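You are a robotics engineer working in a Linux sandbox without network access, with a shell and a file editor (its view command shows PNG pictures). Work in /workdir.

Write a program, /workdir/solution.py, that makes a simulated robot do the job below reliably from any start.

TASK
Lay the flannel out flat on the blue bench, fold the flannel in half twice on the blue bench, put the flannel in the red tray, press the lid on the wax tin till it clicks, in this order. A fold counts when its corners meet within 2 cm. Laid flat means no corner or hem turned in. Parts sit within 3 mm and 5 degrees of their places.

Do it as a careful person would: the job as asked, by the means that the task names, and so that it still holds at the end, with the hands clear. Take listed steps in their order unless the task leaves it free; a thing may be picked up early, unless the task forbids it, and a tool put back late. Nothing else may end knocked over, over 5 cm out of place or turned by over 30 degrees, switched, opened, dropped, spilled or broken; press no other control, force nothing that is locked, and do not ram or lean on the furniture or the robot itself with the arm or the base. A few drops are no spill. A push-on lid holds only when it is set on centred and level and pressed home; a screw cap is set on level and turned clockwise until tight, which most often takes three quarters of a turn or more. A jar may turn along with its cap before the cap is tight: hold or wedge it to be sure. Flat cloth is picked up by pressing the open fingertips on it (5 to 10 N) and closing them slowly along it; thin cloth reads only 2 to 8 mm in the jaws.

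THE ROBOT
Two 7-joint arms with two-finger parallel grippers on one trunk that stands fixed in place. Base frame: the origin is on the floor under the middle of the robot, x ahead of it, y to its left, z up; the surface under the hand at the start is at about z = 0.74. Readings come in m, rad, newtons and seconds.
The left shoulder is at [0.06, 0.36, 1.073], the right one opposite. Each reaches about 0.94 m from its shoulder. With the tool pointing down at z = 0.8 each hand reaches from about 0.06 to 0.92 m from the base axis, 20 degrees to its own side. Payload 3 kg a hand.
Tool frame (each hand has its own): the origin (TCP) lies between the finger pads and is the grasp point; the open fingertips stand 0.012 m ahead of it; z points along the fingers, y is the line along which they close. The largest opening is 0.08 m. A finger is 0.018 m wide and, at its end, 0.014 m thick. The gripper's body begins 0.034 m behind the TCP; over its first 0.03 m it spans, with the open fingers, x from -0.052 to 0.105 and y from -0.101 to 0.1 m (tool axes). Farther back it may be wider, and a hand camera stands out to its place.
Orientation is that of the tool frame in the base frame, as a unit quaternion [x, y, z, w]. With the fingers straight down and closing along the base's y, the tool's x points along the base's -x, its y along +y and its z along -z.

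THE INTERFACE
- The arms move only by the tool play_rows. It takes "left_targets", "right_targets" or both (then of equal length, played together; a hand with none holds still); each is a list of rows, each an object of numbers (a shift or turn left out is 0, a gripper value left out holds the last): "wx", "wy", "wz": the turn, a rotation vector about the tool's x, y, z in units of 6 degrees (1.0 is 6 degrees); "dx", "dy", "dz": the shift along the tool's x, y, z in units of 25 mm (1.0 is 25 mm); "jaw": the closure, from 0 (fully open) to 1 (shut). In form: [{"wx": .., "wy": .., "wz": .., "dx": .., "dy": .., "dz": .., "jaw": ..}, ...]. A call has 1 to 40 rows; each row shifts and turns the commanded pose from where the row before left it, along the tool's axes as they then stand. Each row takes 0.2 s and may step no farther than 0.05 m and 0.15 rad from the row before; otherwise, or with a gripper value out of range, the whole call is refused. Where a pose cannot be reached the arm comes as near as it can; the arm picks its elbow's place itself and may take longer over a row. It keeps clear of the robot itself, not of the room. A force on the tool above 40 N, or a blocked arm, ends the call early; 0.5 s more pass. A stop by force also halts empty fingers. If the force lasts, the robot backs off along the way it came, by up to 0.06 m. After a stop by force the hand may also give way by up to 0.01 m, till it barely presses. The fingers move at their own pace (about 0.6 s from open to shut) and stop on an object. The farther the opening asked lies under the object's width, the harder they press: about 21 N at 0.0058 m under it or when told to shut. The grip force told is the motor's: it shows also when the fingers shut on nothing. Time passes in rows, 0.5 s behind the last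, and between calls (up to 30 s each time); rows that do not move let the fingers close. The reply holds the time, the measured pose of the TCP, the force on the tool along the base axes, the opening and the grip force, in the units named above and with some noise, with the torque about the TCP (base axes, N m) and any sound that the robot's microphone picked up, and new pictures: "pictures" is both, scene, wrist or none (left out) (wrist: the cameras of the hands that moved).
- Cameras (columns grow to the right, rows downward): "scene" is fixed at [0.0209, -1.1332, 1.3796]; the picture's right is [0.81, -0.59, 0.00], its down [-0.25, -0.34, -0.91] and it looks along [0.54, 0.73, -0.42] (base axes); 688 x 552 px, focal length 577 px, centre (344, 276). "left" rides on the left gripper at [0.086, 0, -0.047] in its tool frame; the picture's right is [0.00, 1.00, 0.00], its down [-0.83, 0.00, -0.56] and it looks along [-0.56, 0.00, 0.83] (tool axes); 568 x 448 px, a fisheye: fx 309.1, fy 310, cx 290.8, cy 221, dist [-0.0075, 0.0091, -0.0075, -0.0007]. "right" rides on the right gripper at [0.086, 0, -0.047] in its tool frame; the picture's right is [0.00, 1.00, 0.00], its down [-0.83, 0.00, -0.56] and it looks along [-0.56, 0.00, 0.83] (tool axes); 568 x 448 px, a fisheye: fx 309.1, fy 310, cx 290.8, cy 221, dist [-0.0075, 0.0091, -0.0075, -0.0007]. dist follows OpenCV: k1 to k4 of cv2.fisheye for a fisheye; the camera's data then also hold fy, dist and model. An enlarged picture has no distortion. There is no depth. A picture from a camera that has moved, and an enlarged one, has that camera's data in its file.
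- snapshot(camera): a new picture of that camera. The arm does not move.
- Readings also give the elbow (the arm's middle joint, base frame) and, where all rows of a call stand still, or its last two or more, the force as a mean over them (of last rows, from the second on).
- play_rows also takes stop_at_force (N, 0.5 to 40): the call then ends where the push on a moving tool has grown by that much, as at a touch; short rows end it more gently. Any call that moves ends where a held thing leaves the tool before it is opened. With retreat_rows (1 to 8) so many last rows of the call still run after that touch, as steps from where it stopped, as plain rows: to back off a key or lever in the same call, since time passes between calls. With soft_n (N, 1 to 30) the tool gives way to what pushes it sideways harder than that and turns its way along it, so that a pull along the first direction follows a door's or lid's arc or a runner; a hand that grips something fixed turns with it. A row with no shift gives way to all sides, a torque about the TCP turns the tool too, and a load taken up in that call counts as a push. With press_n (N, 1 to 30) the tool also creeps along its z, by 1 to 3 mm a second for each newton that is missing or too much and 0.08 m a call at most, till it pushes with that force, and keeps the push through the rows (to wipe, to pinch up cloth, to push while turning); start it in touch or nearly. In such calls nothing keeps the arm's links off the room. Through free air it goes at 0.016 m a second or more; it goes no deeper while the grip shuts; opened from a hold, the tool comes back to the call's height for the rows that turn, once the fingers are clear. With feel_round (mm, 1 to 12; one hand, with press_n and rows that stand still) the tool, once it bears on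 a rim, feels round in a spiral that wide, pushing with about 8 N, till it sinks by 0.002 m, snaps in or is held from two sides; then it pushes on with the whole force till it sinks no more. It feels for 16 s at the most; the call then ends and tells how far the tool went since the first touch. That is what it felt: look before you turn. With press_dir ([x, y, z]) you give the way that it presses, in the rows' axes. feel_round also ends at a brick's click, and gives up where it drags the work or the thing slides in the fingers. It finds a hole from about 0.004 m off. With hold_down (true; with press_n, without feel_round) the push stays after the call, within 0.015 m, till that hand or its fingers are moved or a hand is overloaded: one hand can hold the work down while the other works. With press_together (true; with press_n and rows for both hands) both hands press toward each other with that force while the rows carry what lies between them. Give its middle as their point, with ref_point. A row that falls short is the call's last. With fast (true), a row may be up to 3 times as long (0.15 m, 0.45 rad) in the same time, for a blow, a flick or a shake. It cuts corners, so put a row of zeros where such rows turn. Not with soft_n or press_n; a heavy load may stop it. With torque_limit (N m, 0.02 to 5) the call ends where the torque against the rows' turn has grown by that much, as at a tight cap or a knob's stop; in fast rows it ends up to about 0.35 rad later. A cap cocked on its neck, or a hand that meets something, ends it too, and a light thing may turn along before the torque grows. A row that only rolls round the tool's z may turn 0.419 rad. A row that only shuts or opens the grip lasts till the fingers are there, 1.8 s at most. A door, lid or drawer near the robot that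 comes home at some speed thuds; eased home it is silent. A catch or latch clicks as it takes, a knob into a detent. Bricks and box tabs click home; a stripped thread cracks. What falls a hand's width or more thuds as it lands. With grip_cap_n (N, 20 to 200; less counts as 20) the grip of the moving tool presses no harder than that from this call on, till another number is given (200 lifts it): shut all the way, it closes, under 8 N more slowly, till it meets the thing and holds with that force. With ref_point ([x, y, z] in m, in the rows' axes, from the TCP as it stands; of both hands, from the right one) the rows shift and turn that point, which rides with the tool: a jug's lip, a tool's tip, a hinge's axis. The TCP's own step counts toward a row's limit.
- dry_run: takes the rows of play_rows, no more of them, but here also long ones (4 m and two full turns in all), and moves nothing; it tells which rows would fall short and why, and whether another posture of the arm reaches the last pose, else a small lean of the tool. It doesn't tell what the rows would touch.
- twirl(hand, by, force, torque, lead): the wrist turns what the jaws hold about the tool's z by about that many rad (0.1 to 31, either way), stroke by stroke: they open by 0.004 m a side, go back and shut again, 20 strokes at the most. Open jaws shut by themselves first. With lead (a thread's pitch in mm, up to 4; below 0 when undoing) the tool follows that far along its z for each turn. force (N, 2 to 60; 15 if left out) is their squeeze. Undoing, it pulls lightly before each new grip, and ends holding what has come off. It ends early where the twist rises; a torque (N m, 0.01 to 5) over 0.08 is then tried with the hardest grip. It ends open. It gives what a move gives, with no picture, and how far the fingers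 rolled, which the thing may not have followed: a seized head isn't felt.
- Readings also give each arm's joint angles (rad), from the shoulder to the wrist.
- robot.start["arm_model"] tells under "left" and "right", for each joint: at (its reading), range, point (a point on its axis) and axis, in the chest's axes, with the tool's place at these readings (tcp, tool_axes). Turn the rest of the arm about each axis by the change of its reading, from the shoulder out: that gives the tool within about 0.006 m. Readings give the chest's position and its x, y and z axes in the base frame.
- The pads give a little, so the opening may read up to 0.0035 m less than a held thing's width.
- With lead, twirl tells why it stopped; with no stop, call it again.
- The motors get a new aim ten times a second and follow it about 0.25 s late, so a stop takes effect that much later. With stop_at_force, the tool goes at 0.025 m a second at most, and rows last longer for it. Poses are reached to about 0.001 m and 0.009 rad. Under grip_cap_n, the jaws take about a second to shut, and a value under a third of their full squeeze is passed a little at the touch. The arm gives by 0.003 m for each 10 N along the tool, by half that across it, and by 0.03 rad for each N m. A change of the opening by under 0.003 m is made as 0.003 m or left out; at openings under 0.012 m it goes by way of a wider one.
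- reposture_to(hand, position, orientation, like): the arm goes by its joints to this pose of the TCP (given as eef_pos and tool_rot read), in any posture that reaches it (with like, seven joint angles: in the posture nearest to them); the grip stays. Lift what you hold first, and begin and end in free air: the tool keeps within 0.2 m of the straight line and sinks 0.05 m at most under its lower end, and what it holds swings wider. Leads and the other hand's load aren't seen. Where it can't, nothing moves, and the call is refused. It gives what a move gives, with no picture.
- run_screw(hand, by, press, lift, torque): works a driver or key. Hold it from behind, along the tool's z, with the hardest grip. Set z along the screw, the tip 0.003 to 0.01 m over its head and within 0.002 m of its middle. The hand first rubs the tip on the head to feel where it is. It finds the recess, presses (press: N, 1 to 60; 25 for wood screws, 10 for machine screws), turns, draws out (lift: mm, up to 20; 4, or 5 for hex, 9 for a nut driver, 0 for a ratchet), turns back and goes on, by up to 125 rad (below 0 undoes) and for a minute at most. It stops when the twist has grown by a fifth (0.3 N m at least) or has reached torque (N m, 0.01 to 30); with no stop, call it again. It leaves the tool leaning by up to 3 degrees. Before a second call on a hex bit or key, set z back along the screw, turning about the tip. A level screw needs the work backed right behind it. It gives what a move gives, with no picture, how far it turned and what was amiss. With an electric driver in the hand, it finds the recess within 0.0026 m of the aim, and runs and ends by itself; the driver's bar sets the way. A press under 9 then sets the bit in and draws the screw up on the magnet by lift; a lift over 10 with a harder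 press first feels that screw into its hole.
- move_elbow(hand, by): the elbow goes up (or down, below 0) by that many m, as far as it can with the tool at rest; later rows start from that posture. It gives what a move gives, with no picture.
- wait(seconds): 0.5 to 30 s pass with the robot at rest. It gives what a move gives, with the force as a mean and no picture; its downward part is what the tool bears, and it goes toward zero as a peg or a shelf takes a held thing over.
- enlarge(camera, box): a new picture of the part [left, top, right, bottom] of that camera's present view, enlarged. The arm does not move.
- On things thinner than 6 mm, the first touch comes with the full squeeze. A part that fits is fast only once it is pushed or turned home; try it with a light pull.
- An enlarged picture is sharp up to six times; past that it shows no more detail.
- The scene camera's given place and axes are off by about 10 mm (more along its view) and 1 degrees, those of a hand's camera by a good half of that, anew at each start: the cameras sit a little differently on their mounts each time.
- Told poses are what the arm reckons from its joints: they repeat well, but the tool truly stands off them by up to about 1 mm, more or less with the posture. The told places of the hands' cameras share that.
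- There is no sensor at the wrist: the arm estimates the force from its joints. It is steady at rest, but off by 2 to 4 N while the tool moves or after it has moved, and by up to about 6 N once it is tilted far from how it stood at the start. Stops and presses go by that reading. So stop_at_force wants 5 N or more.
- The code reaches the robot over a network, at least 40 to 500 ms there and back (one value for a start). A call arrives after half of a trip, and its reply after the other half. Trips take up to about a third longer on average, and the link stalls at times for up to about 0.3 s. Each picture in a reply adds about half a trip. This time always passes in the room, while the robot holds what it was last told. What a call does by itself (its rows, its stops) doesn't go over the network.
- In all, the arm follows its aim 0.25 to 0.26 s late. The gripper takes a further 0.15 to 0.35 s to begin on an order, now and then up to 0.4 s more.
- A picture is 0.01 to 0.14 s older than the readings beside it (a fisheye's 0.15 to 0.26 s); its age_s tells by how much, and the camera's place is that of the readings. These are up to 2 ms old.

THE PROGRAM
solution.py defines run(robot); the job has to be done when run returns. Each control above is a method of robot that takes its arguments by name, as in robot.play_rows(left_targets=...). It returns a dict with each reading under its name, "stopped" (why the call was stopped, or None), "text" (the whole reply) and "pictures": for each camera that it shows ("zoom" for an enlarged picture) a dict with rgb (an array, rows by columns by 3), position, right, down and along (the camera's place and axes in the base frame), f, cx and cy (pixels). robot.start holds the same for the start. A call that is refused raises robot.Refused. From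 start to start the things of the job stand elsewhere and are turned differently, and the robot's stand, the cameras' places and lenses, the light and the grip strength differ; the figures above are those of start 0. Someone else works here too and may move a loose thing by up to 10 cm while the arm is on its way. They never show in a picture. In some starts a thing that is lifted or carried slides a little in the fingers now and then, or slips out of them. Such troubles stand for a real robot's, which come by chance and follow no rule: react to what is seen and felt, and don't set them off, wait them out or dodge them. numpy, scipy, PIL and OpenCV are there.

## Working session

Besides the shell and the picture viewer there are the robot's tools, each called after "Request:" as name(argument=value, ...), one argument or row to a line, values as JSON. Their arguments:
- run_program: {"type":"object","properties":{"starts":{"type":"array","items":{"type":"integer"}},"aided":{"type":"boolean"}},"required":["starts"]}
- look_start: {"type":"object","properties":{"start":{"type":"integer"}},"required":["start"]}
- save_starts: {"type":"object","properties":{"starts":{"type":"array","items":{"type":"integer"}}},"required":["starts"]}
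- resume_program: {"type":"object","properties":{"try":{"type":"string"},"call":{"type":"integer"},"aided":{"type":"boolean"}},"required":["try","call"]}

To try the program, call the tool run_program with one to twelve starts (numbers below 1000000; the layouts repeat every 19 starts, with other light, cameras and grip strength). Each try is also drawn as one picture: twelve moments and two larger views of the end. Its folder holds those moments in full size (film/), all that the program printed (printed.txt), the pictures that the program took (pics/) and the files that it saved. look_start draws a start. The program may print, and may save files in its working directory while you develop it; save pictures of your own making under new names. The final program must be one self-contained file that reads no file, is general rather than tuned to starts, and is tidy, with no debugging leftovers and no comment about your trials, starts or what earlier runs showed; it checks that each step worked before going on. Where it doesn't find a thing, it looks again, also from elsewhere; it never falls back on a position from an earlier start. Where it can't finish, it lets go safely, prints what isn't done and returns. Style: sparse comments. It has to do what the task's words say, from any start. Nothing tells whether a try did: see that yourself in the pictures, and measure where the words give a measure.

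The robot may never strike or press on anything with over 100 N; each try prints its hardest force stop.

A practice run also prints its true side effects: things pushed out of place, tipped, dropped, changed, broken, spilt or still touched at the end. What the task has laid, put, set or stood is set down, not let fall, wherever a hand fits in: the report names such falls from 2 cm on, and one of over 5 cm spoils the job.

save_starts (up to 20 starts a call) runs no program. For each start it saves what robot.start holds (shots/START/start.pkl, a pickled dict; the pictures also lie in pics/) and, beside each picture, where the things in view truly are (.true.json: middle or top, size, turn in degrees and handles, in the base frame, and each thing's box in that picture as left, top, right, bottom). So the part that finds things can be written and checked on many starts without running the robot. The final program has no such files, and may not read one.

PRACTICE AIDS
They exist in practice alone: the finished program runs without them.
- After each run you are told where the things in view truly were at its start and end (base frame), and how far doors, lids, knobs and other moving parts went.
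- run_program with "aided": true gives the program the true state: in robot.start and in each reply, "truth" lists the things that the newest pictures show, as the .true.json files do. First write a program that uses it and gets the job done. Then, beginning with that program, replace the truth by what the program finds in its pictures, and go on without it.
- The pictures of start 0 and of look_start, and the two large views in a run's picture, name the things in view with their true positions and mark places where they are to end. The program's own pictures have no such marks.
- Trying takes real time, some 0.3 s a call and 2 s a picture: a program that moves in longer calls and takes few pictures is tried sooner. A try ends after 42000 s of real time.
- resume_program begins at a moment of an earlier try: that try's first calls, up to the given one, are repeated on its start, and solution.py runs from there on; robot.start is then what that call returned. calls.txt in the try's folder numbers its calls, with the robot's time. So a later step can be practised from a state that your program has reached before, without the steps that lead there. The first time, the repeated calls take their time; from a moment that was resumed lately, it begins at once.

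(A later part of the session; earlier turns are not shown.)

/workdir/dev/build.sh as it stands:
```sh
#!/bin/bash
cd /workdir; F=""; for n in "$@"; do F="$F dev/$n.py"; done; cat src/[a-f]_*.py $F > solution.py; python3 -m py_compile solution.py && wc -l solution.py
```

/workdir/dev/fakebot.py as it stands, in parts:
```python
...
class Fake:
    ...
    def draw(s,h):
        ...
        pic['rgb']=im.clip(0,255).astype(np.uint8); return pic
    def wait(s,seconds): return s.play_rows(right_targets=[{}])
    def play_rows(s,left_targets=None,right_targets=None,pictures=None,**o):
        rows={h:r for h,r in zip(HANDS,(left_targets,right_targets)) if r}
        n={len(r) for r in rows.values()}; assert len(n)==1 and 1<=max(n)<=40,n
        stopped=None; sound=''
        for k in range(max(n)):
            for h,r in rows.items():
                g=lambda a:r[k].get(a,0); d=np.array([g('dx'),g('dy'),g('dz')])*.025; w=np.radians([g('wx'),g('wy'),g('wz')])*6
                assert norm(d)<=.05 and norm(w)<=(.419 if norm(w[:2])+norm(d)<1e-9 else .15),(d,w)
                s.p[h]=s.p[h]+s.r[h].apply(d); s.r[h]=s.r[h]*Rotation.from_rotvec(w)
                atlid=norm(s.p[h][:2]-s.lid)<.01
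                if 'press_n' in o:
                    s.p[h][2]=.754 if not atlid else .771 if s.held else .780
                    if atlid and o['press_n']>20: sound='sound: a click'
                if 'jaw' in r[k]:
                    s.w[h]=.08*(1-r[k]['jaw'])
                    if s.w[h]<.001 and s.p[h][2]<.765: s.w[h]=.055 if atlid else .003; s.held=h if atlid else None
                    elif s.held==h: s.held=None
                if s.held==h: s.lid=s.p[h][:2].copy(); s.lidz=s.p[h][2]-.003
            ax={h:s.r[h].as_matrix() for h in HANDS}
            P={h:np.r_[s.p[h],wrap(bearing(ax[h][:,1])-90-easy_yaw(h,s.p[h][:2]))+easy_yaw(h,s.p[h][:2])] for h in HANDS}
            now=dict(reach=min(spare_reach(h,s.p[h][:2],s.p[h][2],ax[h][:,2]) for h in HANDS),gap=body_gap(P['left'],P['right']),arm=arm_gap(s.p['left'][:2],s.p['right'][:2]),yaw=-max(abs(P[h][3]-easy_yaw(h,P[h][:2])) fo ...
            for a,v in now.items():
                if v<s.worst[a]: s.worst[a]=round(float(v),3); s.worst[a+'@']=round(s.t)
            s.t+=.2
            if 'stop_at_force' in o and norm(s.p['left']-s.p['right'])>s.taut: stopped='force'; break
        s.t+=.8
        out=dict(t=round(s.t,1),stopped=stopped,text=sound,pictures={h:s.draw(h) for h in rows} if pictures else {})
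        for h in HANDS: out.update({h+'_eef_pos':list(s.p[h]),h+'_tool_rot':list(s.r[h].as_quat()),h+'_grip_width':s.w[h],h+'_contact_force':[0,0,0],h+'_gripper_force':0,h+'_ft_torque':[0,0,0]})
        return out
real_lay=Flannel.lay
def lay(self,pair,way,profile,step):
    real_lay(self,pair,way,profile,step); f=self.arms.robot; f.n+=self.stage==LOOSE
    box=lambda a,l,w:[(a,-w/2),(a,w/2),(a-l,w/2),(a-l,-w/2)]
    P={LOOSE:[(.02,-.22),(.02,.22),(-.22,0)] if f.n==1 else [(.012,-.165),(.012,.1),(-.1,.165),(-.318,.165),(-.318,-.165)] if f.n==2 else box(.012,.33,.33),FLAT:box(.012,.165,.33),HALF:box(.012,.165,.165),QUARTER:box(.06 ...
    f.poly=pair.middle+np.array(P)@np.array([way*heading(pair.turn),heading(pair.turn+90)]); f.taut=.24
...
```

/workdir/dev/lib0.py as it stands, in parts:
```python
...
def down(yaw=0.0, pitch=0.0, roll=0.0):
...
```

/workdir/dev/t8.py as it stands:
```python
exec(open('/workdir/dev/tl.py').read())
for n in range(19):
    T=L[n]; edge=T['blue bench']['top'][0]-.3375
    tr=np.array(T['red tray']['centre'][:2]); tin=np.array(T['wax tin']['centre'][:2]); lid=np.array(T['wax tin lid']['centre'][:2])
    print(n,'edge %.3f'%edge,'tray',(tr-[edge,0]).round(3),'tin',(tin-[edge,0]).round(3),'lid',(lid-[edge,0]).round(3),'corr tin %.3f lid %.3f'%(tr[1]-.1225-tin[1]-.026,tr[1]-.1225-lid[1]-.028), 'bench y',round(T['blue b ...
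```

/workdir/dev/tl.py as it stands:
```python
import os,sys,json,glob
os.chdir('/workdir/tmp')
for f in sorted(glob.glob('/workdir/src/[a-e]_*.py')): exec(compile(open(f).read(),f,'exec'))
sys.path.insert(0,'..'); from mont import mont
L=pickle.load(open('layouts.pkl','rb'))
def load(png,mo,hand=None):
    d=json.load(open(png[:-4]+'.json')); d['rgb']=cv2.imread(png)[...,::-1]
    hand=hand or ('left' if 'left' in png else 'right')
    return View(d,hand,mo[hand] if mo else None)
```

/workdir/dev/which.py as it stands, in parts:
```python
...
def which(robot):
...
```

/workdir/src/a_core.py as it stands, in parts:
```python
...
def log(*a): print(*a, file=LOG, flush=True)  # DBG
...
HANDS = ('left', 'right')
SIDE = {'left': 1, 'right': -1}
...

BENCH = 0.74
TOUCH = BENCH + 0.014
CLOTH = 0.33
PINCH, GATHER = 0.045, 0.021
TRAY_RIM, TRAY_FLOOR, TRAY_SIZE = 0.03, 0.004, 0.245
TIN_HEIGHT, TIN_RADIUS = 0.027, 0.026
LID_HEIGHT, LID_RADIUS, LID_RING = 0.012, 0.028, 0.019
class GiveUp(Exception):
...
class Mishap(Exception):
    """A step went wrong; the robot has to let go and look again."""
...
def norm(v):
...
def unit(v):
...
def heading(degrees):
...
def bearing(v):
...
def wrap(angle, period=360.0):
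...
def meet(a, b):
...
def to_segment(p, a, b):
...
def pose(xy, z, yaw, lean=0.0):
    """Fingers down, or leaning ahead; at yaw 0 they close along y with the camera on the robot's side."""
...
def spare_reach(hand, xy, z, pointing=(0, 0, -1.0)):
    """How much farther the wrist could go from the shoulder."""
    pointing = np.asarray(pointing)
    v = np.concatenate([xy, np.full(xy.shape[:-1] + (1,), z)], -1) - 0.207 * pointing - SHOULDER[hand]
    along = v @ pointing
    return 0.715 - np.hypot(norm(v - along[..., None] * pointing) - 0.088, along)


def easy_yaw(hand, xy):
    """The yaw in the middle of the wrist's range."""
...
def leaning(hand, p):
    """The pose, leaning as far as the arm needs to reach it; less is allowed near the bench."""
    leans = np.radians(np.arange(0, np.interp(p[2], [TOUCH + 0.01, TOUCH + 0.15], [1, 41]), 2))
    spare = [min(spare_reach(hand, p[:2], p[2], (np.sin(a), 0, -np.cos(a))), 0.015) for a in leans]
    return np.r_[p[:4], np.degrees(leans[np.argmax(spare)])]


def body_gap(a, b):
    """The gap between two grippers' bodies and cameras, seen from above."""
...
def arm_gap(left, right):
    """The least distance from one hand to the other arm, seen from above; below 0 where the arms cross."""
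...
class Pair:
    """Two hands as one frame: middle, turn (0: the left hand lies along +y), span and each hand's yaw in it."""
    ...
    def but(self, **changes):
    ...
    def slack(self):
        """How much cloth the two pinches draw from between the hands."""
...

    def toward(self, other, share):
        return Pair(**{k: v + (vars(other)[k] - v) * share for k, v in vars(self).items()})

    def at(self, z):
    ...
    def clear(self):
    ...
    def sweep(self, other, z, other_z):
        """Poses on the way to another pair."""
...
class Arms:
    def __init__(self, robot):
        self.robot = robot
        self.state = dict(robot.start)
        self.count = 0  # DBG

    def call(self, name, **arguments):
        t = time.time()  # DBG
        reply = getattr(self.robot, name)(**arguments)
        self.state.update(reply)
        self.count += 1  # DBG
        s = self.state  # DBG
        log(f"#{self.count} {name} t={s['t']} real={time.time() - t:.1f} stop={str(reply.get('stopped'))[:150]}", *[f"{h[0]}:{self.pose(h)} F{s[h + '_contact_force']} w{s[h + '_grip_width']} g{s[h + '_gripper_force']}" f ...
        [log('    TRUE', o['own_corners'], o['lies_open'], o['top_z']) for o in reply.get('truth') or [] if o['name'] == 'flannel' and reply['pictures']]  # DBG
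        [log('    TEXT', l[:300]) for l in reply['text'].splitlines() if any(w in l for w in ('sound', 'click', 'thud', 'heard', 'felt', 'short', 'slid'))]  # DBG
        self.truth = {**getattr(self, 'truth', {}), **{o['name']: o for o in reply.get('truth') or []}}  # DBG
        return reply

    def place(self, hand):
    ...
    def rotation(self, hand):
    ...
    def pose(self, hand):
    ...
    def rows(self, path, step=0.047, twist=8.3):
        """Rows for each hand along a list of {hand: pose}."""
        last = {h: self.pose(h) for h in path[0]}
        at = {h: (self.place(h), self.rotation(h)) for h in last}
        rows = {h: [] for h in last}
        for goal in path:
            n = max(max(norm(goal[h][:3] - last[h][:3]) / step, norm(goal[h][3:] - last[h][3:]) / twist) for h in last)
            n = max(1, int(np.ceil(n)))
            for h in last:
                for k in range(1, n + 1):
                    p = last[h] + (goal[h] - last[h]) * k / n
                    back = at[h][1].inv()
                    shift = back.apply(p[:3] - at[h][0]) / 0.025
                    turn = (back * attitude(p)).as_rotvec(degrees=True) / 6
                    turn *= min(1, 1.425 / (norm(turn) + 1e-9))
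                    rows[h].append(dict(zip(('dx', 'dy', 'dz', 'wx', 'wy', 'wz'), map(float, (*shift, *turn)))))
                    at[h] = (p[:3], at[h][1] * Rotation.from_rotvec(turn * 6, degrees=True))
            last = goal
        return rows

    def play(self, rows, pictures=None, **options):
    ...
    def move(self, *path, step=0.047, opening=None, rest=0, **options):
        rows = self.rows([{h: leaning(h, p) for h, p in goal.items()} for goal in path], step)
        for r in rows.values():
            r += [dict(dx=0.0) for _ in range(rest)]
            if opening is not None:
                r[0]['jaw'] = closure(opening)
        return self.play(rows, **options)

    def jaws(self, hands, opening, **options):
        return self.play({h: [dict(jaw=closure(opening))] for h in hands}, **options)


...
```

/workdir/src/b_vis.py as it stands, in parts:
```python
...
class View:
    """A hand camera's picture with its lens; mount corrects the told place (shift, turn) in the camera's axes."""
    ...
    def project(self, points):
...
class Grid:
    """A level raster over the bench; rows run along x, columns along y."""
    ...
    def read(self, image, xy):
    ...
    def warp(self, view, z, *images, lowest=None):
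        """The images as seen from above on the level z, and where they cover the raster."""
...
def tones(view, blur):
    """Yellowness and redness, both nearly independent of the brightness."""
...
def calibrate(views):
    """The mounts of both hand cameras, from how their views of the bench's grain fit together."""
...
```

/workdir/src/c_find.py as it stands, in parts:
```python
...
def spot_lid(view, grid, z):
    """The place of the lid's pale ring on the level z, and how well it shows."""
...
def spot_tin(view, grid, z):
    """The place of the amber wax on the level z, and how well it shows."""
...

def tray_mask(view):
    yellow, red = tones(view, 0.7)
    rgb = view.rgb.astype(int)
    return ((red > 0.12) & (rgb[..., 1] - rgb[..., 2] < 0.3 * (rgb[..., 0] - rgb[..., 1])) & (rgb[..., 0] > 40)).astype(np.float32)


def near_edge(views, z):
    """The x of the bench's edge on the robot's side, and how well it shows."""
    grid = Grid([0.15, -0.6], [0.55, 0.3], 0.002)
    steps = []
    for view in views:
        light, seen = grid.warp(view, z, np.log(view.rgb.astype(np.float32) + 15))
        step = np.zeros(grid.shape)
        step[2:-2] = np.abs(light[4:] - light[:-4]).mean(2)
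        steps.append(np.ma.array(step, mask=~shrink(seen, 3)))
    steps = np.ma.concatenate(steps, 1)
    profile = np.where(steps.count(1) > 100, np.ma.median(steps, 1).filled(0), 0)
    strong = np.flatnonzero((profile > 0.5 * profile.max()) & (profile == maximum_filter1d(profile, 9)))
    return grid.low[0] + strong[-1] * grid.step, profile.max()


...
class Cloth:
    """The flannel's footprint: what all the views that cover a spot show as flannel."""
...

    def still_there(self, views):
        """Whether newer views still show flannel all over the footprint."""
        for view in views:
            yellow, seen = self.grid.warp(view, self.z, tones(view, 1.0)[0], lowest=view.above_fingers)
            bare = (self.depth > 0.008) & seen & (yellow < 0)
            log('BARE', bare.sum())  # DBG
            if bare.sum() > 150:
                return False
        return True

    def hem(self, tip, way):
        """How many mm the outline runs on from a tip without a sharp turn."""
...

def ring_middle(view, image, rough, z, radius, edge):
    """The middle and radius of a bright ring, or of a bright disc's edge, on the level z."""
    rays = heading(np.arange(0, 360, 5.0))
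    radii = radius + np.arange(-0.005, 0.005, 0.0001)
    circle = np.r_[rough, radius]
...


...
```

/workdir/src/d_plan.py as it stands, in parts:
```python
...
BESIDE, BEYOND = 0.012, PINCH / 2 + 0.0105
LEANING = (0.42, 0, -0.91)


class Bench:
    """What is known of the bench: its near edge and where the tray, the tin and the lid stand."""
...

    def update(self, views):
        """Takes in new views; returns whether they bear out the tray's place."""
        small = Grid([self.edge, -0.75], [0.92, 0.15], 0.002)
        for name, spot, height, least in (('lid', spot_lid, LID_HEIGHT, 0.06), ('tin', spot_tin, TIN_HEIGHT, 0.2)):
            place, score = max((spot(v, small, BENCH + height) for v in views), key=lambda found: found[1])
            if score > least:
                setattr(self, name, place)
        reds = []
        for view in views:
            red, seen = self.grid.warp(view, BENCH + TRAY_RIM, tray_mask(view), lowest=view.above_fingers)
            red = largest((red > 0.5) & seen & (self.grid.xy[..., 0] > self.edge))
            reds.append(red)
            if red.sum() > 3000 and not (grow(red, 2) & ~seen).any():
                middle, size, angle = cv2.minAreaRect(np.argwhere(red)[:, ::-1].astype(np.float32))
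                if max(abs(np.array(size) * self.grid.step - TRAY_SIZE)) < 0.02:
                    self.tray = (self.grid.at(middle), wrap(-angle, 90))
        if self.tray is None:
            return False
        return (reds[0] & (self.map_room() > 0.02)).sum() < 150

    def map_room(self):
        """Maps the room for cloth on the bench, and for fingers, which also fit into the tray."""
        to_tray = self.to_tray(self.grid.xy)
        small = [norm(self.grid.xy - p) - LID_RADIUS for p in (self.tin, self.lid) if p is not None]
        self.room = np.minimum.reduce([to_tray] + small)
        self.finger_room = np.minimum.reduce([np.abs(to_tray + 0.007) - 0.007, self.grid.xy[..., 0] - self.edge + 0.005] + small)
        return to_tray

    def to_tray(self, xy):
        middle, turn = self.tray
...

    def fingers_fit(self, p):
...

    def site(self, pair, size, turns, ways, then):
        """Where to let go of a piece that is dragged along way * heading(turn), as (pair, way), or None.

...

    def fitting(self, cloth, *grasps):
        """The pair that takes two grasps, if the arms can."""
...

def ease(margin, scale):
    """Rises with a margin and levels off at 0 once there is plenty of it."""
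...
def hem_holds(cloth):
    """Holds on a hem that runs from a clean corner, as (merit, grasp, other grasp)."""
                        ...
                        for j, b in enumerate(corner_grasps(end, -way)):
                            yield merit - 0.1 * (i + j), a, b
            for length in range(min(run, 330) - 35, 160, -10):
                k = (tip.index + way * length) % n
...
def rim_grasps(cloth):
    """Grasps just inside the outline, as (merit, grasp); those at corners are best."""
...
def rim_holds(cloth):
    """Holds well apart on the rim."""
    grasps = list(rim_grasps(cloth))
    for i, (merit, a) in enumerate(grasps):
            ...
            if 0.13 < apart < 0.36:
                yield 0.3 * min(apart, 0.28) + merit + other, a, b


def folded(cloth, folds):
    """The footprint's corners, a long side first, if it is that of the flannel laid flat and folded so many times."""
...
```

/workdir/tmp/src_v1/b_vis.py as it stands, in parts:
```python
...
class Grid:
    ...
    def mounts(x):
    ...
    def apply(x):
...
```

```bash
cd /workdir; cp -r src tmp/src_010; python3 - <<'E'
import re
def sub(f,a,b,n=1):
    s=open(f).read(); assert s.count(a)>=1,(f,a); open(f,'w').write(s.replace(a,b) if n==0 else s.replace(a,b,n))
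A='src/a_core.py'
sub(A,'''    """How much farther the wrist could go from the shoulder."""''','''    """How much farther the wrist could go from the shoulder, or toward it."""''')
sub(A,'''    return 0.715 - np.hypot(norm(v - along[..., None] * pointing) - 0.088, along)
''','''    stretch = np.hypot(norm(v - along[..., None] * pointing) - 0.088, along)
    return np.minimum(0.715 - stretch, stretch - 0.195)
''')
sub(A,'''    leans = np.radians(np.arange(0, np.interp(p[2], [TOUCH + 0.01, TOUCH + 0.15], [1, 41]), 2))
''','''    leans = np.radians(np.arange(0, np.interp(p[2], [TOUCH + 0.01, TOUCH + 0.13], [1, 41]), 2))
    leans = np.c_[leans, -leans].ravel()
''')
sub(A,'''                    turn *= min(1, 1.425 / (norm(turn) + 1e-9))
''','''                    turn *= min(1, 1.03 * twist / 6 / (norm(turn) + 1e-9))
''')
sub(A,'''        rows = self.rows([{h: leaning(h, p) for h, p in goal.items()} for goal in path], step)
''','''        """Goes along a list of {hand: pose}; the reply counts as stopped where the hands fell short."""
        rows = self.rows([{h: leaning(h, p) for h, p in goal.items()} for goal in path], step)
''')
sub(A,'''        return self.play(rows, **options)

    def jaws''','''        reply = self.play(rows, **options)
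        if not reply['stopped'] and max(norm(self.place(h) - p[:3]) for h, p in path[-1].items()) > 0.015:
            reply = {**reply, 'stopped': 'an arm fell short'}
        return reply

    def can(self, *path):
        """Whether the arms would get along a path."""
        path = path[::-(len(path) // 36 + 1)][::-1]
        rows = self.rows([{h: leaning(h, p) for h, p in goal.items()} for goal in path], 1.0, 170)
        reply = self.robot.dry_run(**{h + '_targets': r for h, r in rows.items()})
        self.count += 1  # DBG
        log(f'#{self.count} dry', len(path), reply['text'][:230].replace('\\n', ' | '))  # DBG
        return 'fall short' not in reply['text']

    def jaws''')
sub(A,'''        self.state.update(reply)
''','''        self.state.update(reply)
        self.clicked |= any(sound in reply['text'] for sound in ('heard: snap', 'heard: click'))
''')
sub(A,'''        self.state = dict(robot.start)
''','''        self.state = dict(robot.start)
        self.clicked = False
''')
sub(A,'''g{s[h + '_gripper_force']}" for h in HANDS])''','''g{s[h + '_gripper_force']}" for h in HANDS], *[np.round(s[h + '_elbow'], 2) for h in HANDS if reply['pictures']])''')
sub(A,"BENCH = 0.74\n","BENCH, BENCH_DEPTH = 0.74, 0.675\n")

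C='src/c_find.py'
sub(C,'''    def still_there(self, views):
        """Whether newer views still show flannel all over the footprint."""
        for view in views:
            yellow, seen = self.grid.warp(view, self.z, tones(view, 1.0)[0], lowest=view.above_fingers)
            bare = (self.depth > 0.008) & seen & (yellow < 0)
            log('BARE', bare.sum())  # DBG
            if bare.sum() > 150:
''','''    def still_there(self, views, margin):
        """Whether newer views still show flannel all over the footprint."""
        for view in views:
            yellow, seen = self.grid.warp(view, self.z, tones(view, 1.0)[0], lowest=view.above_fingers)
            bare = (self.depth > margin) & seen & (yellow < 0)
            bare.sum() > 50 and log('BARE', bare.sum())  # DBG
            if bare.sum() > 300:
''')
s=open(C).read()
s=s[:s.index('def ring_middle')]+'''def fit_ring(view, image, rough, z, radius, edge):
    """The circle (x, y, radius) of a bright ring, or of a bright disc's edge, on the level z, or None."""
    rays = heading(np.arange(0, 360, 5.0))
    radii = radius + np.arange(-0.005, 0.005, 0.0001)
    circle = np.r_[rough, radius]
    for _ in range(2):
        spots = circle[:2] + radii[:, None] * rays[:, None]
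        uv = view.project(np.dstack([spots, np.full(spots.shape[:2], z)])).astype(np.float32)
        profile = cv2.remap(image, uv[..., 0], uv[..., 1], cv2.INTER_LINEAR)
        strength = gaussian_filter1d(-profile if edge else profile, 5, axis=1, order=int(edge), mode='nearest')
        rim = spots[np.arange(len(rays)), strength.argmax(1)]
        circle = least_squares(lambda c: (norm(rim - c[:2]) - c[2]) / 0.0002, circle, loss='cauchy', x_scale=0.001).x
    scatter = np.median(abs(norm(rim - circle[:2]) - circle[2]))
    log('RING', circle, scatter.round(5))  # DBG
    return circle if scatter < 0.0005 and abs(circle[2] - radius) < 0.003 else None


def find_lid(view, near, z, within=0.11):
    rough, score = spot_lid(view, Grid(near - within, near + within, 0.001), z)
    return fit_ring(view, view.rgb[..., 0].astype(np.float32), rough, z, LID_RING, False) if score > 0.06 else None


def find_tin(view, near, z, within=0.11):
    rough, score = spot_tin(view, Grid(near - within, near + within, 0.001), z)
    return fit_ring(view, tones(view, 0.6)[0], rough, z, TIN_RADIUS - 0.001, True) if score > 0.15 else None
'''
a=s.index('def tray_mask'); b=s.index('def near_edge')
s=s[:a]+'''def find_tray(views, grid):
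    """The middle and turn of the square that takes in most red and least of the bench, or None."""
    red, blue = np.zeros((2,) + grid.shape, np.float32)
    for view in views:
        yellowness, redness = tones(view, 0.7)
        r, g, b = cv2.split(view.rgb.astype(np.float32))
        masks = (redness > 0.12) & (g - b < 0.3 * (r - g)) & (r > 40), (yellowness < -0.03) & (redness < 0.02) & (b > 45)
        *masks, seen = grid.warp(view, BENCH + TRAY_RIM, *np.float32(masks), lowest=view.above_fingers)
        red, blue = np.maximum(red, masks[0] * seen), np.maximum(blue, masks[1] * seen)
    evidence, side = red * (1 - blue) - 0.5 * blue, round(TRAY_SIZE / grid.step) | 1

    def fit(turn):
        square = cv2.warpAffine(np.pad(np.ones((side, side), np.float32), side // 4),
                                cv2.getRotationMatrix2D((side // 2 + side // 4,) * 2, turn, 1), (side + side // 4 * 2,) * 2)
        _, best, _, cell = cv2.minMaxLoc(cv2.filter2D(evidence, -1, square, borderType=cv2.BORDER_CONSTANT))
        return best / side ** 2 - 2e-5 * abs(turn), tuple(grid.at(cell)), turn

    turn = max(map(fit, range(-42, 46, 6)))[2]
    share, middle, turn = max(map(fit, range(turn - 3, turn + 4)))
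    log('TRAY %.2f' % share, np.array(middle), turn)  # DBG
    return (np.array(middle), turn) if share > 0.3 else None


'''+s[b:]
open(C,'w').write(s)
E
cat > dev/t9.py <<'E'
exec(open('/workdir/dev/tl.py').read())
LOG=open('/dev/null','w')
import time
for n in (0,1,2,3,4,6):
    r=f'010_start{n}'
    cal=pickle.load(open(f'/workdir/runs/{r}/cal.pkl','rb')); mo=cal[0]
    true=np.array(L[n]['red tray']['centre'][:2])
    grid=Grid([cal[2],-0.3],[1.0,0.52],0.002)
    out=[]
    for f in sorted(glob.glob(f'/workdir/runs/{r}/pics/*_left.png'))[:14]:
        g=f.replace('_left','_right')
        if not os.path.exists(g): continue
        vs=[load(f,mo),load(g,mo)]
        t=time.time(); x=find_tray(vs,grid); t=time.time()-t
        out.append('%s:z%.2f:%s'%(os.path.basename(f)[:3],vs[0].place[2],'-' if x is None else '%d,%d,%d'%(*np.round((x[0]-true)*1000),x[1])))
    print(n,round(t,2),*out)
E
python3 dev/t9.py
```

```text
0 0.15 000:z1.14:2,-2,0 001:z1.17:0,-2,0 002:z1.13:- 004:z1.13:- 005:z0.89:- 016:z1.14:- 020:z1.13:- 021:z0.89:- 031:z1.13:-2,-4,0 033:z0.89:24,-38,-17 042:z1.13:-2,-4,0 044:z0.89:- 054:z1.13:-2,-4,0 056:z0.89:-
1 0.13 000:z1.08:8,6,0 001:z1.17:2,2,0 002:z1.13:- 004:z1.13:- 005:z0.89:- 016:z1.14:10,-2,0 020:z1.13:- 021:z0.88:- 032:z1.09:-2,-16,3 038:z1.13:0,-4,0 040:z0.89:6,-6,0 047:z1.13:- 049:z0.89:8,-6,0 061:z1.13:2,-4,0
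2 0.16 000:z1.14:8,-2,1 001:z1.17:2,2,0 002:z1.13:- 004:z1.13:- 005:z0.89:- 015:z1.14:-10,-6,0 019:z1.12:4,-6,0 020:z0.89:-6,-6,0 022:z1.13:0,-6,0 023:z0.89:6,-4,0 036:z1.13:6,-8,0 037:z0.89:- 047:z0.87:- 048:z1.13:6,-6,0
3 0.12 000:z1.05:2,0,0 001:z1.17:2,0,-1 002:z1.13:4,-6,0 004:z1.13:4,-6,0 005:z0.89:- 007:z1.13:0,-4,0 008:z0.89:- 020:z1.14:6,-6,0 024:z1.13:- 026:z0.89:- 037:z1.09:- 043:z1.13:- 045:z0.89:2,-10,2 056:z1.14:-6,-18,0
4 0.15 000:z1.09:4,2,0 001:z1.17:0,0,0 002:z1.13:-2,-4,0 004:z1.13:-2,-6,0 005:z0.89:2,-4,0 016:z1.14:-4,0,0 020:z1.13:-2,-6,0 021:z0.89:- 032:z1.14:6,-16,-4 036:z1.13:8,-22,-9 037:z0.89:-2,-2,0 048:z1.13:- 054:z1.13:-2,-4,0 056:z0.89:-
6 0.13 000:z1.08:4,4,0 001:z1.17:-2,2,0 002:z1.13:- 004:z1.13:- 005:z0.90:- 019:z1.14:2,-4,0 023:z1.13:-2,-4,0 025:z0.89:- 036:z1.11:-4,-18,3 043:z1.13:-2,-6,0 044:z0.89:- 055:z1.14:-2,2,0 059:z1.13:-2,-6,0 060:z0.89:-
```

```bash
cd /workdir; python3 - <<'E'
def sub(f,a,b):
    s=open(f).read(); assert s.count(a)==1,(f,a,s.count(a)); open(f,'w').write(s.replace(a,b))
C='src/c_find.py'
sub(C,'''    """The middle and turn of the square that takes in most red and least of the bench, or None."""''','''    """The square that takes in most red and least of the bench: middle, turn and the share of it seen red."""''')
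sub(C,'''    return (np.array(middle), turn) if share > 0.3 else None
''','''    return np.array(middle), turn, share
''')
D='src/d_plan.py'
s=open(D).read()
a=s.index('    def update(self, views):'); b=s.index('    def to_tray(self, xy):')
s=s[:a]+'''    def update(self, views):
        """Takes in new views; forgets the tray's place where they speak against it."""
        right_side = Grid([self.edge, -0.75], [0.92, 0.15], 0.002)
        for name, spot, height, least in (('lid', spot_lid, LID_HEIGHT, 0.06), ('tin', spot_tin, TIN_HEIGHT, 0.2)):
            place, score = max((spot(v, right_side, BENCH + height) for v in views), key=lambda found: found[1])
            if score > least:
                setattr(self, name, place)
        middle, turn, share = self.find_tray(views)
        if share > 0.85:
            self.tray = middle, turn
        elif share > 0.12 and self.tray and abs(middle - self.tray[0])[int(share < 0.4):].max() > 0.025:
            self.tray = None
        if self.tray:
            self.map_room()

    def find_tray(self, views):
        return find_tray(views, Grid([self.edge, -0.3], [1.0, 0.6], 0.002))

    def map_room(self):
        """Maps the room for cloth on the bench, and for fingers, which also fit into the tray."""
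        to_tray = self.to_tray(self.grid.xy)
        small = [norm(self.grid.xy - p) - LID_RADIUS for p in (self.tin, self.lid) if p is not None]
        self.room = np.minimum.reduce([to_tray] + small)
        self.finger_room = np.minimum.reduce([np.abs(to_tray + 0.007) - 0.007, self.grid.xy[..., 0] - self.edge + 0.005] + small)

'''+s[b:]
a=s.index('    def site(self'); b=s.index('    def fitting(self')
s=s[:a]+'''    def in_reach(self, poses):
        """Whether the hands get there, and keep off the wall behind the bench."""
        for hand, p in poses.items():
            lean = np.radians(leaning(hand, p)[4])
            if p[0] > self.edge + BENCH_DEPTH - 0.13 or spare_reach(hand, p[:2], p[2], (np.sin(lean), 0, -np.cos(lean))) < 0:
                return False
        return True

    def sites(self, pair, size, turns, ways, then, lead=BESIDE, run_up=0.05):
        """Where to let go of a piece that is dragged along way * heading(turn), as (pair, way), the best first.

        size is the piece's length and width, lead how far it reaches ahead of the hands; then are
        the two spots (behind the hands, to their left) that are likely to be pinched next.
        """
        length, width = size
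        middles = Grid([self.edge, -0.45], [min(0.84, self.edge + BENCH_DEPTH - 0.14), 0.12], 0.006).xy.reshape(-1, 2)
        across = np.linspace(-width / 2, width / 2, 10)
        piece = np.array([(u, v) for u in np.linspace(lead - length, lead, 10) for v in across])
        trail = np.array([(lead - length - u, v) for u in np.arange(0.025, run_up + 0.01, 0.025) for v in across])
        fingers = []
        for hand, yaw in zip(HANDS, pair.yaws):
            outward = SIDE[hand] * (pair.span + pair.slack() * np.array([0, 1])) / 2
            fingers += [(u, v) + t * heading(yaw + 90) for u in (0, -0.025, -0.05) for v in outward for t in (-0.031, 0, 0.031)]
        found = []
        for turn, way in ((turn, way) for turn in turns for way in ways):
            axes = np.array([way * heading(turn), heading(turn + 90)])
            later = sorted(np.array(then) * [-1, 1] @ axes, key=lambda p: -p[1])
            spare, gap = [], []
            for left, right in (np.outer([1, -1], (pair.span + pair.slack()) / 2 * axes[1]), later):
                left, right = middles + left, middles + right
                spare.append(np.minimum(spare_reach('left', left, TOUCH), spare_reach('right', right, TOUCH)))
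                gap.append(arm_gap(left, right) - np.minimum(0.165, norm(left - right) - 0.006))
            ok = np.flatnonzero((spare[0] > 0.002) & (gap[0] > -0.02))
            spots = middles[ok, None] + np.array(fingers) @ axes
            ok = ok[np.minimum(self.grid.read(self.room, spots), spots[..., 0] - self.edge + 0.012).min(1) > 0.014]
            if not len(ok):
                continue
            spots = middles[ok, None] + piece @ axes
            room = np.minimum(self.grid.read(self.room, spots), spots[..., 0] - self.edge - 0.008)
            swept = self.grid.read(self.room, middles[ok, None] + trail @ axes).min(1)
            score = (ease(room.min(1), 0.012) + np.minimum(room, 0).sum(1) / 0.05 + 0.5 * ease(swept, 0.012)
                     + 0.3 * ease(spare[0][ok], 0.015) + 0.3 * ease(spare[1][ok], 0.015)
                     + 0.3 * ease(gap[0][ok], 0.01) + 0.4 * ease(gap[1][ok], 0.004)
                     - 0.004 * abs(abs(turn) - turns[0]) - 1.5 * spots[..., 0].min(1))
            k = np.argmax(score)
            found.append((score[k], pair.but(middle=middles[ok[k]], turn=turn), way))
            found[-1][1].__class__.told = {**getattr(Pair, 'told', {}), (turn, way): (score[k], middles[ok[k]], turn, way, pair.span, 'room', room[k].min(), swept[k], 'spare', spare[0][ok[k]], spare[1][ok[k]], 'gap', gap[0][ok[k]], gap[1][ok[k]])}  # DBG
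        [log('SITE', *[a if isinstance(a, str) else np.round(a, 3) for a in Pair.told[p.turn, w]]) for _, p, w in sorted(found, key=lambda site: -site[0])[:1]]  # DBG
        return [site[1:] for site in sorted(found, key=lambda site: -site[0])]

'''+s[b:]
open(D,'w').write(s)
sub(D,"LEANING = (0.42, 0, -0.91)\n","")
sub(D,'''                            yield merit - 0.1 * (i + j), a, b
''','''                            yield merit - (0.4 if i != j else 0.1 * (i != PREFER)), a, b
''')
sub(D,'''    """Holds well apart on the rim."""
''','''    """Holds well apart on the rim; on a wide footprint, both on one side of it."""
''')
sub(D,'''                yield 0.3 * min(apart, 0.28) + merit + other, a, b
''','''                athwart = max(cloth.grid.read(cloth.depth, (a[0] + b[0]) / 2) - 0.04, 0) * (cloth.area > 0.62 * CLOTH ** 2)
                yield 0.3 * min(apart, 0.28) + merit + other - 3 * athwart, a, b
''')
E
cat > src/e_job.py <<'E'


# ---------------------------------------------------------------- looking round

LOOK = 1.08
HOVER = 0.84


class Cell:
    """The robot at its bench: moves the empty hands about and keeps track of what stands where."""

    def __init__(self, robot):
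        self.arms = Arms(robot)
        self.mounts = dict.fromkeys(HANDS)
        self.bench = None
        self.spot = np.array([0.55, -0.11])

    def views(self, reply):
        return [View(reply['pictures'][h], h, self.mounts[h]) for h in HANDS if h in reply['pictures']]

    def route(self, pair, z):
        """The empty hands' way to a pair, by way of a wider span where they would meet."""
        now, height = self.arms.pair(), self.arms.height()
        path, safe = [], max(height, HOVER)
        if min(self.arms.place(h)[2] for h in HANDS) < HOVER - 0.01:
            path.append(now.at(safe))
        direct = now.sweep(pair, safe, z)
        if min(body_gap(*poses.values()) for poses in direct) > min(0.02, pair.gap() - 0.001):
            return path + direct
        first, second = (p.but(span=max(p.span, 0.27)) for p in (now, pair))
        return path + now.sweep(first, safe, safe) + first.sweep(second, safe, z) + second.sweep(pair, z, z)

    def look(self, pair, z=LOOK):
        reply = self.arms.move(*self.route(pair, z), rest=1, opening=PINCH, pictures='wrist')
        return self.views(reply if reply['pictures'] else self.arms.stay(HANDS, 1, pictures='wrist'))

    def begin(self):
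        views = self.views(self.arms.state)
        views += self.look(Pair([0.40, -0.1], 0, 0.56, [0, 0]), 1.12)
        views += self.look(Pair(self.spot, 0, 0.3, [-90, 90]))
        self.mounts = calibrate(views)
        self.bench = Bench(near_edge(views[2:], BENCH)[0] + 0.008)
        self.bench.update(views[2:])
        self.find_things()
        log('BENCH', self.bench.edge, self.bench.tray, self.bench.tin, self.bench.lid)  # DBG
        pickle.dump((self.mounts, BENCH, self.bench.edge, self.bench.tray, self.bench.tin, self.bench.lid), open('cal.pkl', 'wb'))  # DBG

    def find_things(self):
        bench = self.bench
        for x, y in ((0.40, -0.1), (0.55, -0.15), (0.45, 0.0), (0.5, -0.25)):
            if all(thing is not None for thing in (bench.tray, bench.tin, bench.lid)):
                return
            bench.update(self.look(Pair([x, y], 0, 0.6, [0, 0]), 1.14))
        if bench.tray is None:
            raise GiveUp('the tray is not to be seen')

    def survey(self, thickness=0.002):
        """The flannel as it lies, seen whole from above."""
        for shift in ((0, 0), (0, 0), (0, 0.15), (0, -0.3), (-0.12, 0.15), (0.2, 0)):
            self.spot = np.clip(self.spot + shift, [0.4, -0.3], [0.62, 0.25])
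            views = self.look(Pair(self.spot, 0, 0.3, [-90, 90]))
            self.bench.update(views)
            if self.bench.tray is None:
                self.find_things()
            cloth = Cloth(views, BENCH + thickness)
            if cloth.area > 0.003:
                self.spot = cloth.middle
                if cloth.whole:
                    return cloth
        raise GiveUp('the flannel is not to be seen whole')


# ---------------------------------------------------------------- the flannel

LOOSE, FLAT, HALF, QUARTER, STOWED = range(-1, 4)
RIM, HEM, WHOLE_HEM = range(3)


class Flannel:
    def __init__(self, cell):
        self.cell, self.arms, self.bench = cell, cell.arms, cell.bench
        self.stage = LOOSE
        self.last_hold = self.last_line = None
        self.may_repeat = self.stuck = False
        self.missed = []

    # Handling

    def touch_down(self, poses, force):
        """Lowers the fingertips to the poses' places and presses till they sink no farther."""
        arms = self.arms
        arms.move(poses, step=0.005, stop_at_force=9)
        for _ in range(6):
            before = {h: arms.place(h)[2] for h in poses}
            arms.stay(poses, 3, press_n=force)
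            if all(z - arms.place(h)[2] < 0.0006 and arms.force(h)[2] > 0.4 * force for h, z in before.items()):
                break

    def slide(self, pair, force):
        """Slides the pressed fingertips, and the cloth under them, to a pair's place."""
        shifts = {h: np.r_[p[:2] - self.arms.place(h)[:2], 0] for h, p in pair.at(0).items()}
        n = int(max(map(norm, shifts.values())) / 0.005)
        if n:
            steps = {h: self.arms.rotation(h).inv().apply(shift) / 0.025 / n for h, shift in shifts.items()}
            self.arms.play({h: [dict(dx=float(d[0]), dy=float(d[1]))] * n for h, d in steps.items()}, press_n=force)

    def narrowed(self, pair):
        """The pair drawn in by as much as its pinches will take up."""
        return pair.but(span=pair.span - min(pair.slack(), max(pair.gap() - 0.014, 0)))

    def approach(self, pair):
        return self.cell.route(pair, HOVER) + [pair.at(TOUCH), self.narrowed(pair).at(TOUCH)]

    def pinch(self, pair, cloth, hands=HANDS):
        """Presses the open fingertips on the cloth and closes them along it."""
        arms = self.arms
        if not cloth.still_there(self.cell.look(pair, HOVER), 0.015 if self.stage == LOOSE else 0.007):
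            raise Mishap('the flannel has moved')
        spots = {h: pair.at(0)[h][:2] for h in hands}
        reply = arms.move(*({h: pair.at(TOUCH + z)[h] for h in hands} for z in (0.04, 0.02, 0.012)))
        if not reply['stopped']:
            self.touch_down({h: pair.at(TOUCH)[h] for h in hands}, 7)
        if reply['stopped'] or max(arms.place(h)[2] for h in hands) > TOUCH + 0.018:
            self.missed += spots.values()
            raise Mishap('something is in the way of the fingers')
        if len(hands) == 2:
            pair = self.narrowed(pair)
            self.slide(pair, 7)
        arms.jaws(hands, 0, grip_cap_n=30)
        arms.move({h: pair.at(TOUCH + 0.025)[h] for h in hands})
        weak = [h for h in hands if arms.state[h + '_gripper_force'] < 15]
        if weak:
            arms.jaws(weak, 0, grip_cap_n=40)
        empty = [h for h in hands if h not in self.holding()]
        if empty:
            self.missed += [spots[h] for h in empty]
            raise Mishap('a pinch has missed')
        return pair

    def holding(self):
        return [h for h in HANDS if 0.0012 < self.arms.width(h) < 0.03]

    def carry(self, *path, **options):
        reply = self.arms.move(*path, **options)
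        if len(self.holding()) < 2:
            raise Mishap('a hand has lost the flannel')
        if reply['stopped'] and 'stop_at_force' not in options:
            raise Mishap(reply['stopped'])
        return reply

    def tighten(self, pair, z):
        """Widens the span till the cloth is taut; returns the pair at which it just is."""
        self.carry(pair.but(span=0.45).at(z), step=0.005, stop_at_force=6)
        left, right = (self.arms.force(h)[:2] @ heading(pair.turn + 90) for h in HANDS)
        pull = max(right - left, 0) / 2
        log('TAUT', self.arms.pair().span, pull, 'was', pair.span)  # DBG
        return pair.but(span=max(self.arms.pair().span - 0.003 - min(pull / 700, 0.02), pair.span - 0.004))

    def track(self, end, way, profile):
        """(pair, z) on the way to a pair's place; the profile lists (distance to go, height)."""
        return [(end.but(middle=end.middle - way * heading(end.turn) * d), TOUCH + z) for d, z in profile]

    def path(self, pair, z, track):
        return pair.sweep(track[0][0], z, track[0][1]) + [p.at(z) for p, z in track[1:]]

    def lay(self, track, step):
        """Drags the hanging cloth down along a track."""
        self.carry(*self.path(self.arms.pair(), self.arms.height(), track[:1]), rest=3, pictures='both')
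        self.carry(*(p.at(z) for p, z in track[1:]), step=step)

    def smooth_out(self, pair):
        """Lets go with the fingertips pressed down and slides them on, which draws the pinched ridges flat."""
        self.touch_down(self.arms.pair().at(TOUCH), 5)
        self.arms.jaws(HANDS, PINCH)
        self.slide(pair, 5)

    def set_down(self):
        """Lays what the hands still hold on a free part of the bench."""
        arms, held = self.arms, self.holding()
        now = arms.pair()

        def poses(pair, z):
            return {h: pair.at(z if h in held else max(z, HOVER))[h] for h in HANDS}

        if held and min(arms.place(h)[2] for h in held) < TOUCH + 0.045:
            arms.move({h: np.r_[arms.place(h)[:2], TOUCH + 0.012, arms.pose(h)[3], 0] for h in held}, stop_at_force=12)
        elif held:
            span = min(now.span, 0.28) if len(held) == 2 else 0.28
            sites = self.bench.sites(now.but(span=span), (0.33, 0.3), [0], [1], [(0.15, 0.1), (0.15, -0.1)])
            if not sites:
                raise GiveUp('no room within reach on the bench')
            end = sites[0][0]
            self.cell.spot = end.middle - [0.13, 0]
            end = end.but(middle=end.middle - [0.03, np.mean([SIDE[h] for h in held]) * span / 2])
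            top, low, last = self.track(end, 1, [(0.23, 0.45), (0.02, 0.04), (0, 0.018)])
            arms.move(now.at(top[1]), *now.sweep(top[0], top[1], top[1]), rest=2)
            arms.move(poses(*low), poses(*last), step=0.035)
            self.last_hold = self.last_line = None
        if min(map(arms.width, HANDS)) < PINCH - 0.005:
            arms.jaws(HANDS, PINCH)

    # Spreading

    def fresh(self, spot):
        return all(norm(spot - miss) > 0.018 for miss in self.missed[-6:])

    def holds(self, cloth):
        """Holds as (kind, grasp, other grasp), the best first."""
        found = [(merit - 1, RIM, a, b) for merit, a, b in rim_holds(cloth)]
        if cloth.area > 0.4 * CLOTH ** 2:
            found += [(merit, WHOLE_HEM if merit > 0.85 else HEM, a, b) for merit, a, b in hem_holds(cloth)]
        ranked = []
        for merit, kind, a, b in found:
            # The edge that was held last may be a fold; the one that hung free is a hem.
            again = self.last_line is not None and max(to_segment(g[0], *self.last_line) for g in (a, b)) < 0.06
            repeat = self.may_repeat and kind == WHOLE_HEM and cloth.area > 0.88 * CLOTH ** 2
            if self.fresh(a[0]) and self.fresh(b[0]) and (repeat or not again):
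                ranked.append((merit - 0.25 * again, kind, again, a, b))
        return [hold[1:] for hold in sorted(ranked, key=lambda hold: -hold[0])]

    def choose_hold(self, cloth):
        """The best pair to pinch with that the arms can take, its kind and whether it was held last."""
        tried = []
        for kind, again, a, b in self.holds(cloth):
            pair = self.bench.fitting(cloth, a, b)
            if pair is None or len(tried) > 12 or any(pair.like(other) for other in tried):
                continue
            if self.arms.can(*self.approach(pair), self.narrowed(pair).at(TOUCH + 0.22)):
                log('HOLD', ('rim', 'hem', 'whole')[kind], 'again' * again, a, b, pair.turn, pair.span, pair.yaws)  # DBG
                return pair, kind, again
            tried.append(pair)
        return None, None, False

    def shake_out(self, cloth):
        """Lifts the flannel with one hand, so that it falls open, and lays it down anew."""
        sharp = [t.point for t in sorted(cloth.tips, key=lambda t: t.angle)][:1] or [cloth.middle]
        grasps = [grasp for _, grasp in rim_grasps(cloth) if self.fresh(grasp[0])]
        for spot, closing in sorted(grasps, key=lambda grasp: norm(grasp[0] - sharp[0])):
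            for hand in sorted(HANDS, key=lambda h: -spare_reach(h, spot, TOUCH)):
                yaws = [wrap(bearing(closing) - 90 + 70 * SIDE[h], 180) - 70 * SIDE[h] if h == hand else -90 * SIDE[h] for h in HANDS]
                pair = Pair(spot - [0, SIDE[hand] * 0.14], 0, 0.28, yaws)
                if spare_reach(hand, spot, TOUCH) > 0 and self.bench.fingers_fit(pair.at(0)[hand]) and pair.clear():
                    self.draw(cloth, pair)  # DBG
                    log('HOLD shake', hand)  # DBG
                    self.pinch(pair, cloth, [hand])
                    self.arms.move(pair.at(TOUCH + 0.2))
                    self.stuck = False
                    return self.set_down()
        raise GiveUp('the flannel is out of reach')

    def spreading_track(self, end, way, over_edge):
        """Draws the hanging cloth over the bench's edge, or else lets it touch down with the longest run-up."""
        across = abs(np.sin(np.radians(end.yaws))).min()
        last = 0.02 + (GATHER + 0.01) * across
        landing = [(last + 0.02 - 0.028 * across, 0.035), (last, 0.008)]
        to_edge = (end.middle[0] - self.bench.edge + abs(heading(end.turn)[1]) * end.span / 2) / heading(end.turn)[0]
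        if over_edge:
            gap = to_edge + 0.05
            return self.track(end, way, [(gap, 0.37), (gap, 0.25), (gap, 0.14), (gap - 0.05, 0.12), (gap - 0.15, 0.075)] + landing)
        for run_up in np.arange(0.48 if way < 0 else min(0.44, to_edge + 0.01), 0.2, -0.01):
            track = self.track(end, way, [(run_up, 0.325), (0.3 * run_up + 0.7 * last, 0.125)] + landing)
            if self.bench.in_reach(track[0][0].at(track[0][1])):
                break
        return track

    def spread(self, cloth):
        """Lifts the flannel with both hands, pulls it taut and lays it out behind them."""
        pair, kind, again = (None, None, False) if self.stuck else self.choose_hold(cloth)
        if pair is None:
            return self.shake_out(cloth)
        self.draw(cloth, pair)  # DBG
        # A hem is laid down with the same face up, or it would be turned over.
        way = 1 if kind == RIM else -int(np.sign((cloth.middle - pair.middle) @ heading(pair.turn)))
        over_edge = way > 0 and (kind != RIM or cloth.area > 0.62 * CLOTH ** 2)
        pair = self.pinch(pair, cloth)
        high = TOUCH + 0.37
        lifted = pair.but(middle=(pair.middle + cloth.middle) / 2)
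        level = pair.but(middle=[0.55, -0.1], turn=0)
        self.carry(pair.at(TOUCH + 0.06), lifted.at(TOUCH + 0.22), *lifted.sweep(level, TOUCH + 0.3, high))
        level = self.tighten(level, high)
        lead = BESIDE + GATHER * abs(np.sin(np.radians(pair.yaws))).min()
        trailing = [(CLOTH - lead - BESIDE, s * 0.13) for s in (1, -1)]
        for end, _ in (site for span in np.arange(level.span, 0.12, -0.04) for site in self.bench.sites(
                level.but(span=span), (CLOTH, CLOTH), [0, 4, -4, 8, -8, 13, -13, 19, -19], [way], trailing, lead, 0.12)):
            track = self.spreading_track(end, way, over_edge)
            if self.arms.can(*self.path(level, high, track)):
                break
        else:
            raise Mishap('no room to spread the flannel')
        log('LAY way', way, 'edge' * over_edge, end.middle, end.turn, 'from', track[0][0].middle)  # DBG
        self.lay(track, 0.03)
        if kind == RIM:
            self.arms.jaws(HANDS, PINCH)
        else:
            self.smooth_out(end.but(span=end.span + end.slack() + 0.006))
        self.cell.spot = end.middle - way * heading(end.turn) * 0.15
        self.last_hold, self.last_line = kind, [p[:2] for p in end.at(0).values()]
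        self.may_repeat = kind == WHOLE_HEM and not again
        self.missed = []

    # Folding

    def plan_fold(self, cloth, corners):
        """The pair on the piece's middle line and the track along which it is laid down."""
        middles = (corners + np.roll(corners, -1, 0)) / 2
        half = CLOTH / 2
        if self.stage == FLAT:
            lines, width, inner_bend = [middles[::2], middles[1::2]], CLOTH, 0.003
            turns, ways = [70, 78, 62, 86, -70, -78, -62], [1, -1]
            then = [(half - 2 * BESIDE, 0), (0, 0)]
        else:
            lines, width, inner_bend = [middles[::2]], half, 0.005
            turns, ways = [0, -10, 10, -20, 20, -30, 30], [-1]
            then = [(0.03, s * (half / 2 - BESIDE)) for s in (1, -1)]
        for a, b in sorted(lines, key=lambda line: abs(line[0, 0] - line[1, 0])):
            inward, across = unit(b - a) * BESIDE, heading(bearing(b - a) + 90)
            pair = self.bench.fitting(cloth, (a + inward, across), (b - inward, across))
            for end, way in self.bench.sites(pair, (half, width), turns, ways, then) if pair else ():
                # The half that comes to lie on top takes the inner bend, so it is given less.
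                start = pair.but(middle=pair.middle - way * heading(pair.turn) * inner_bend)
                track = self.track(end, way, [(0.215, 0.185), (0.19, 0.15), (0.14, 0.11), (0.015, 0.016), (0, 0.009)])
                if self.arms.can(*self.approach(start), start.at(TOUCH + 0.21), *self.path(start, TOUCH + 0.21, track)):
                    return start, track
        return None, None

    def fold(self, cloth, corners):
        """Lifts the piece by its middle line, so that both halves hang together, and lays it down."""
        pair, track = self.plan_fold(cloth, corners)
        if pair is None:
            self.stage, self.stuck = LOOSE, self.stage > FLAT
            return self.spread(cloth)
        self.draw(cloth, pair)  # DBG
        log('HOLD fold', self.stage, pair.middle, pair.turn, 'to', track[-1][0].middle, track[-1][0].turn)  # DBG
        self.pinch(pair, cloth)
        self.carry(pair.at(TOUCH + 0.21), step=0.035)
        self.lay(track, 0.02)
        self.arms.jaws(HANDS, 0.04)
        self.cell.spot = (track[0][0].middle + 2 * track[-1][0].middle) / 3
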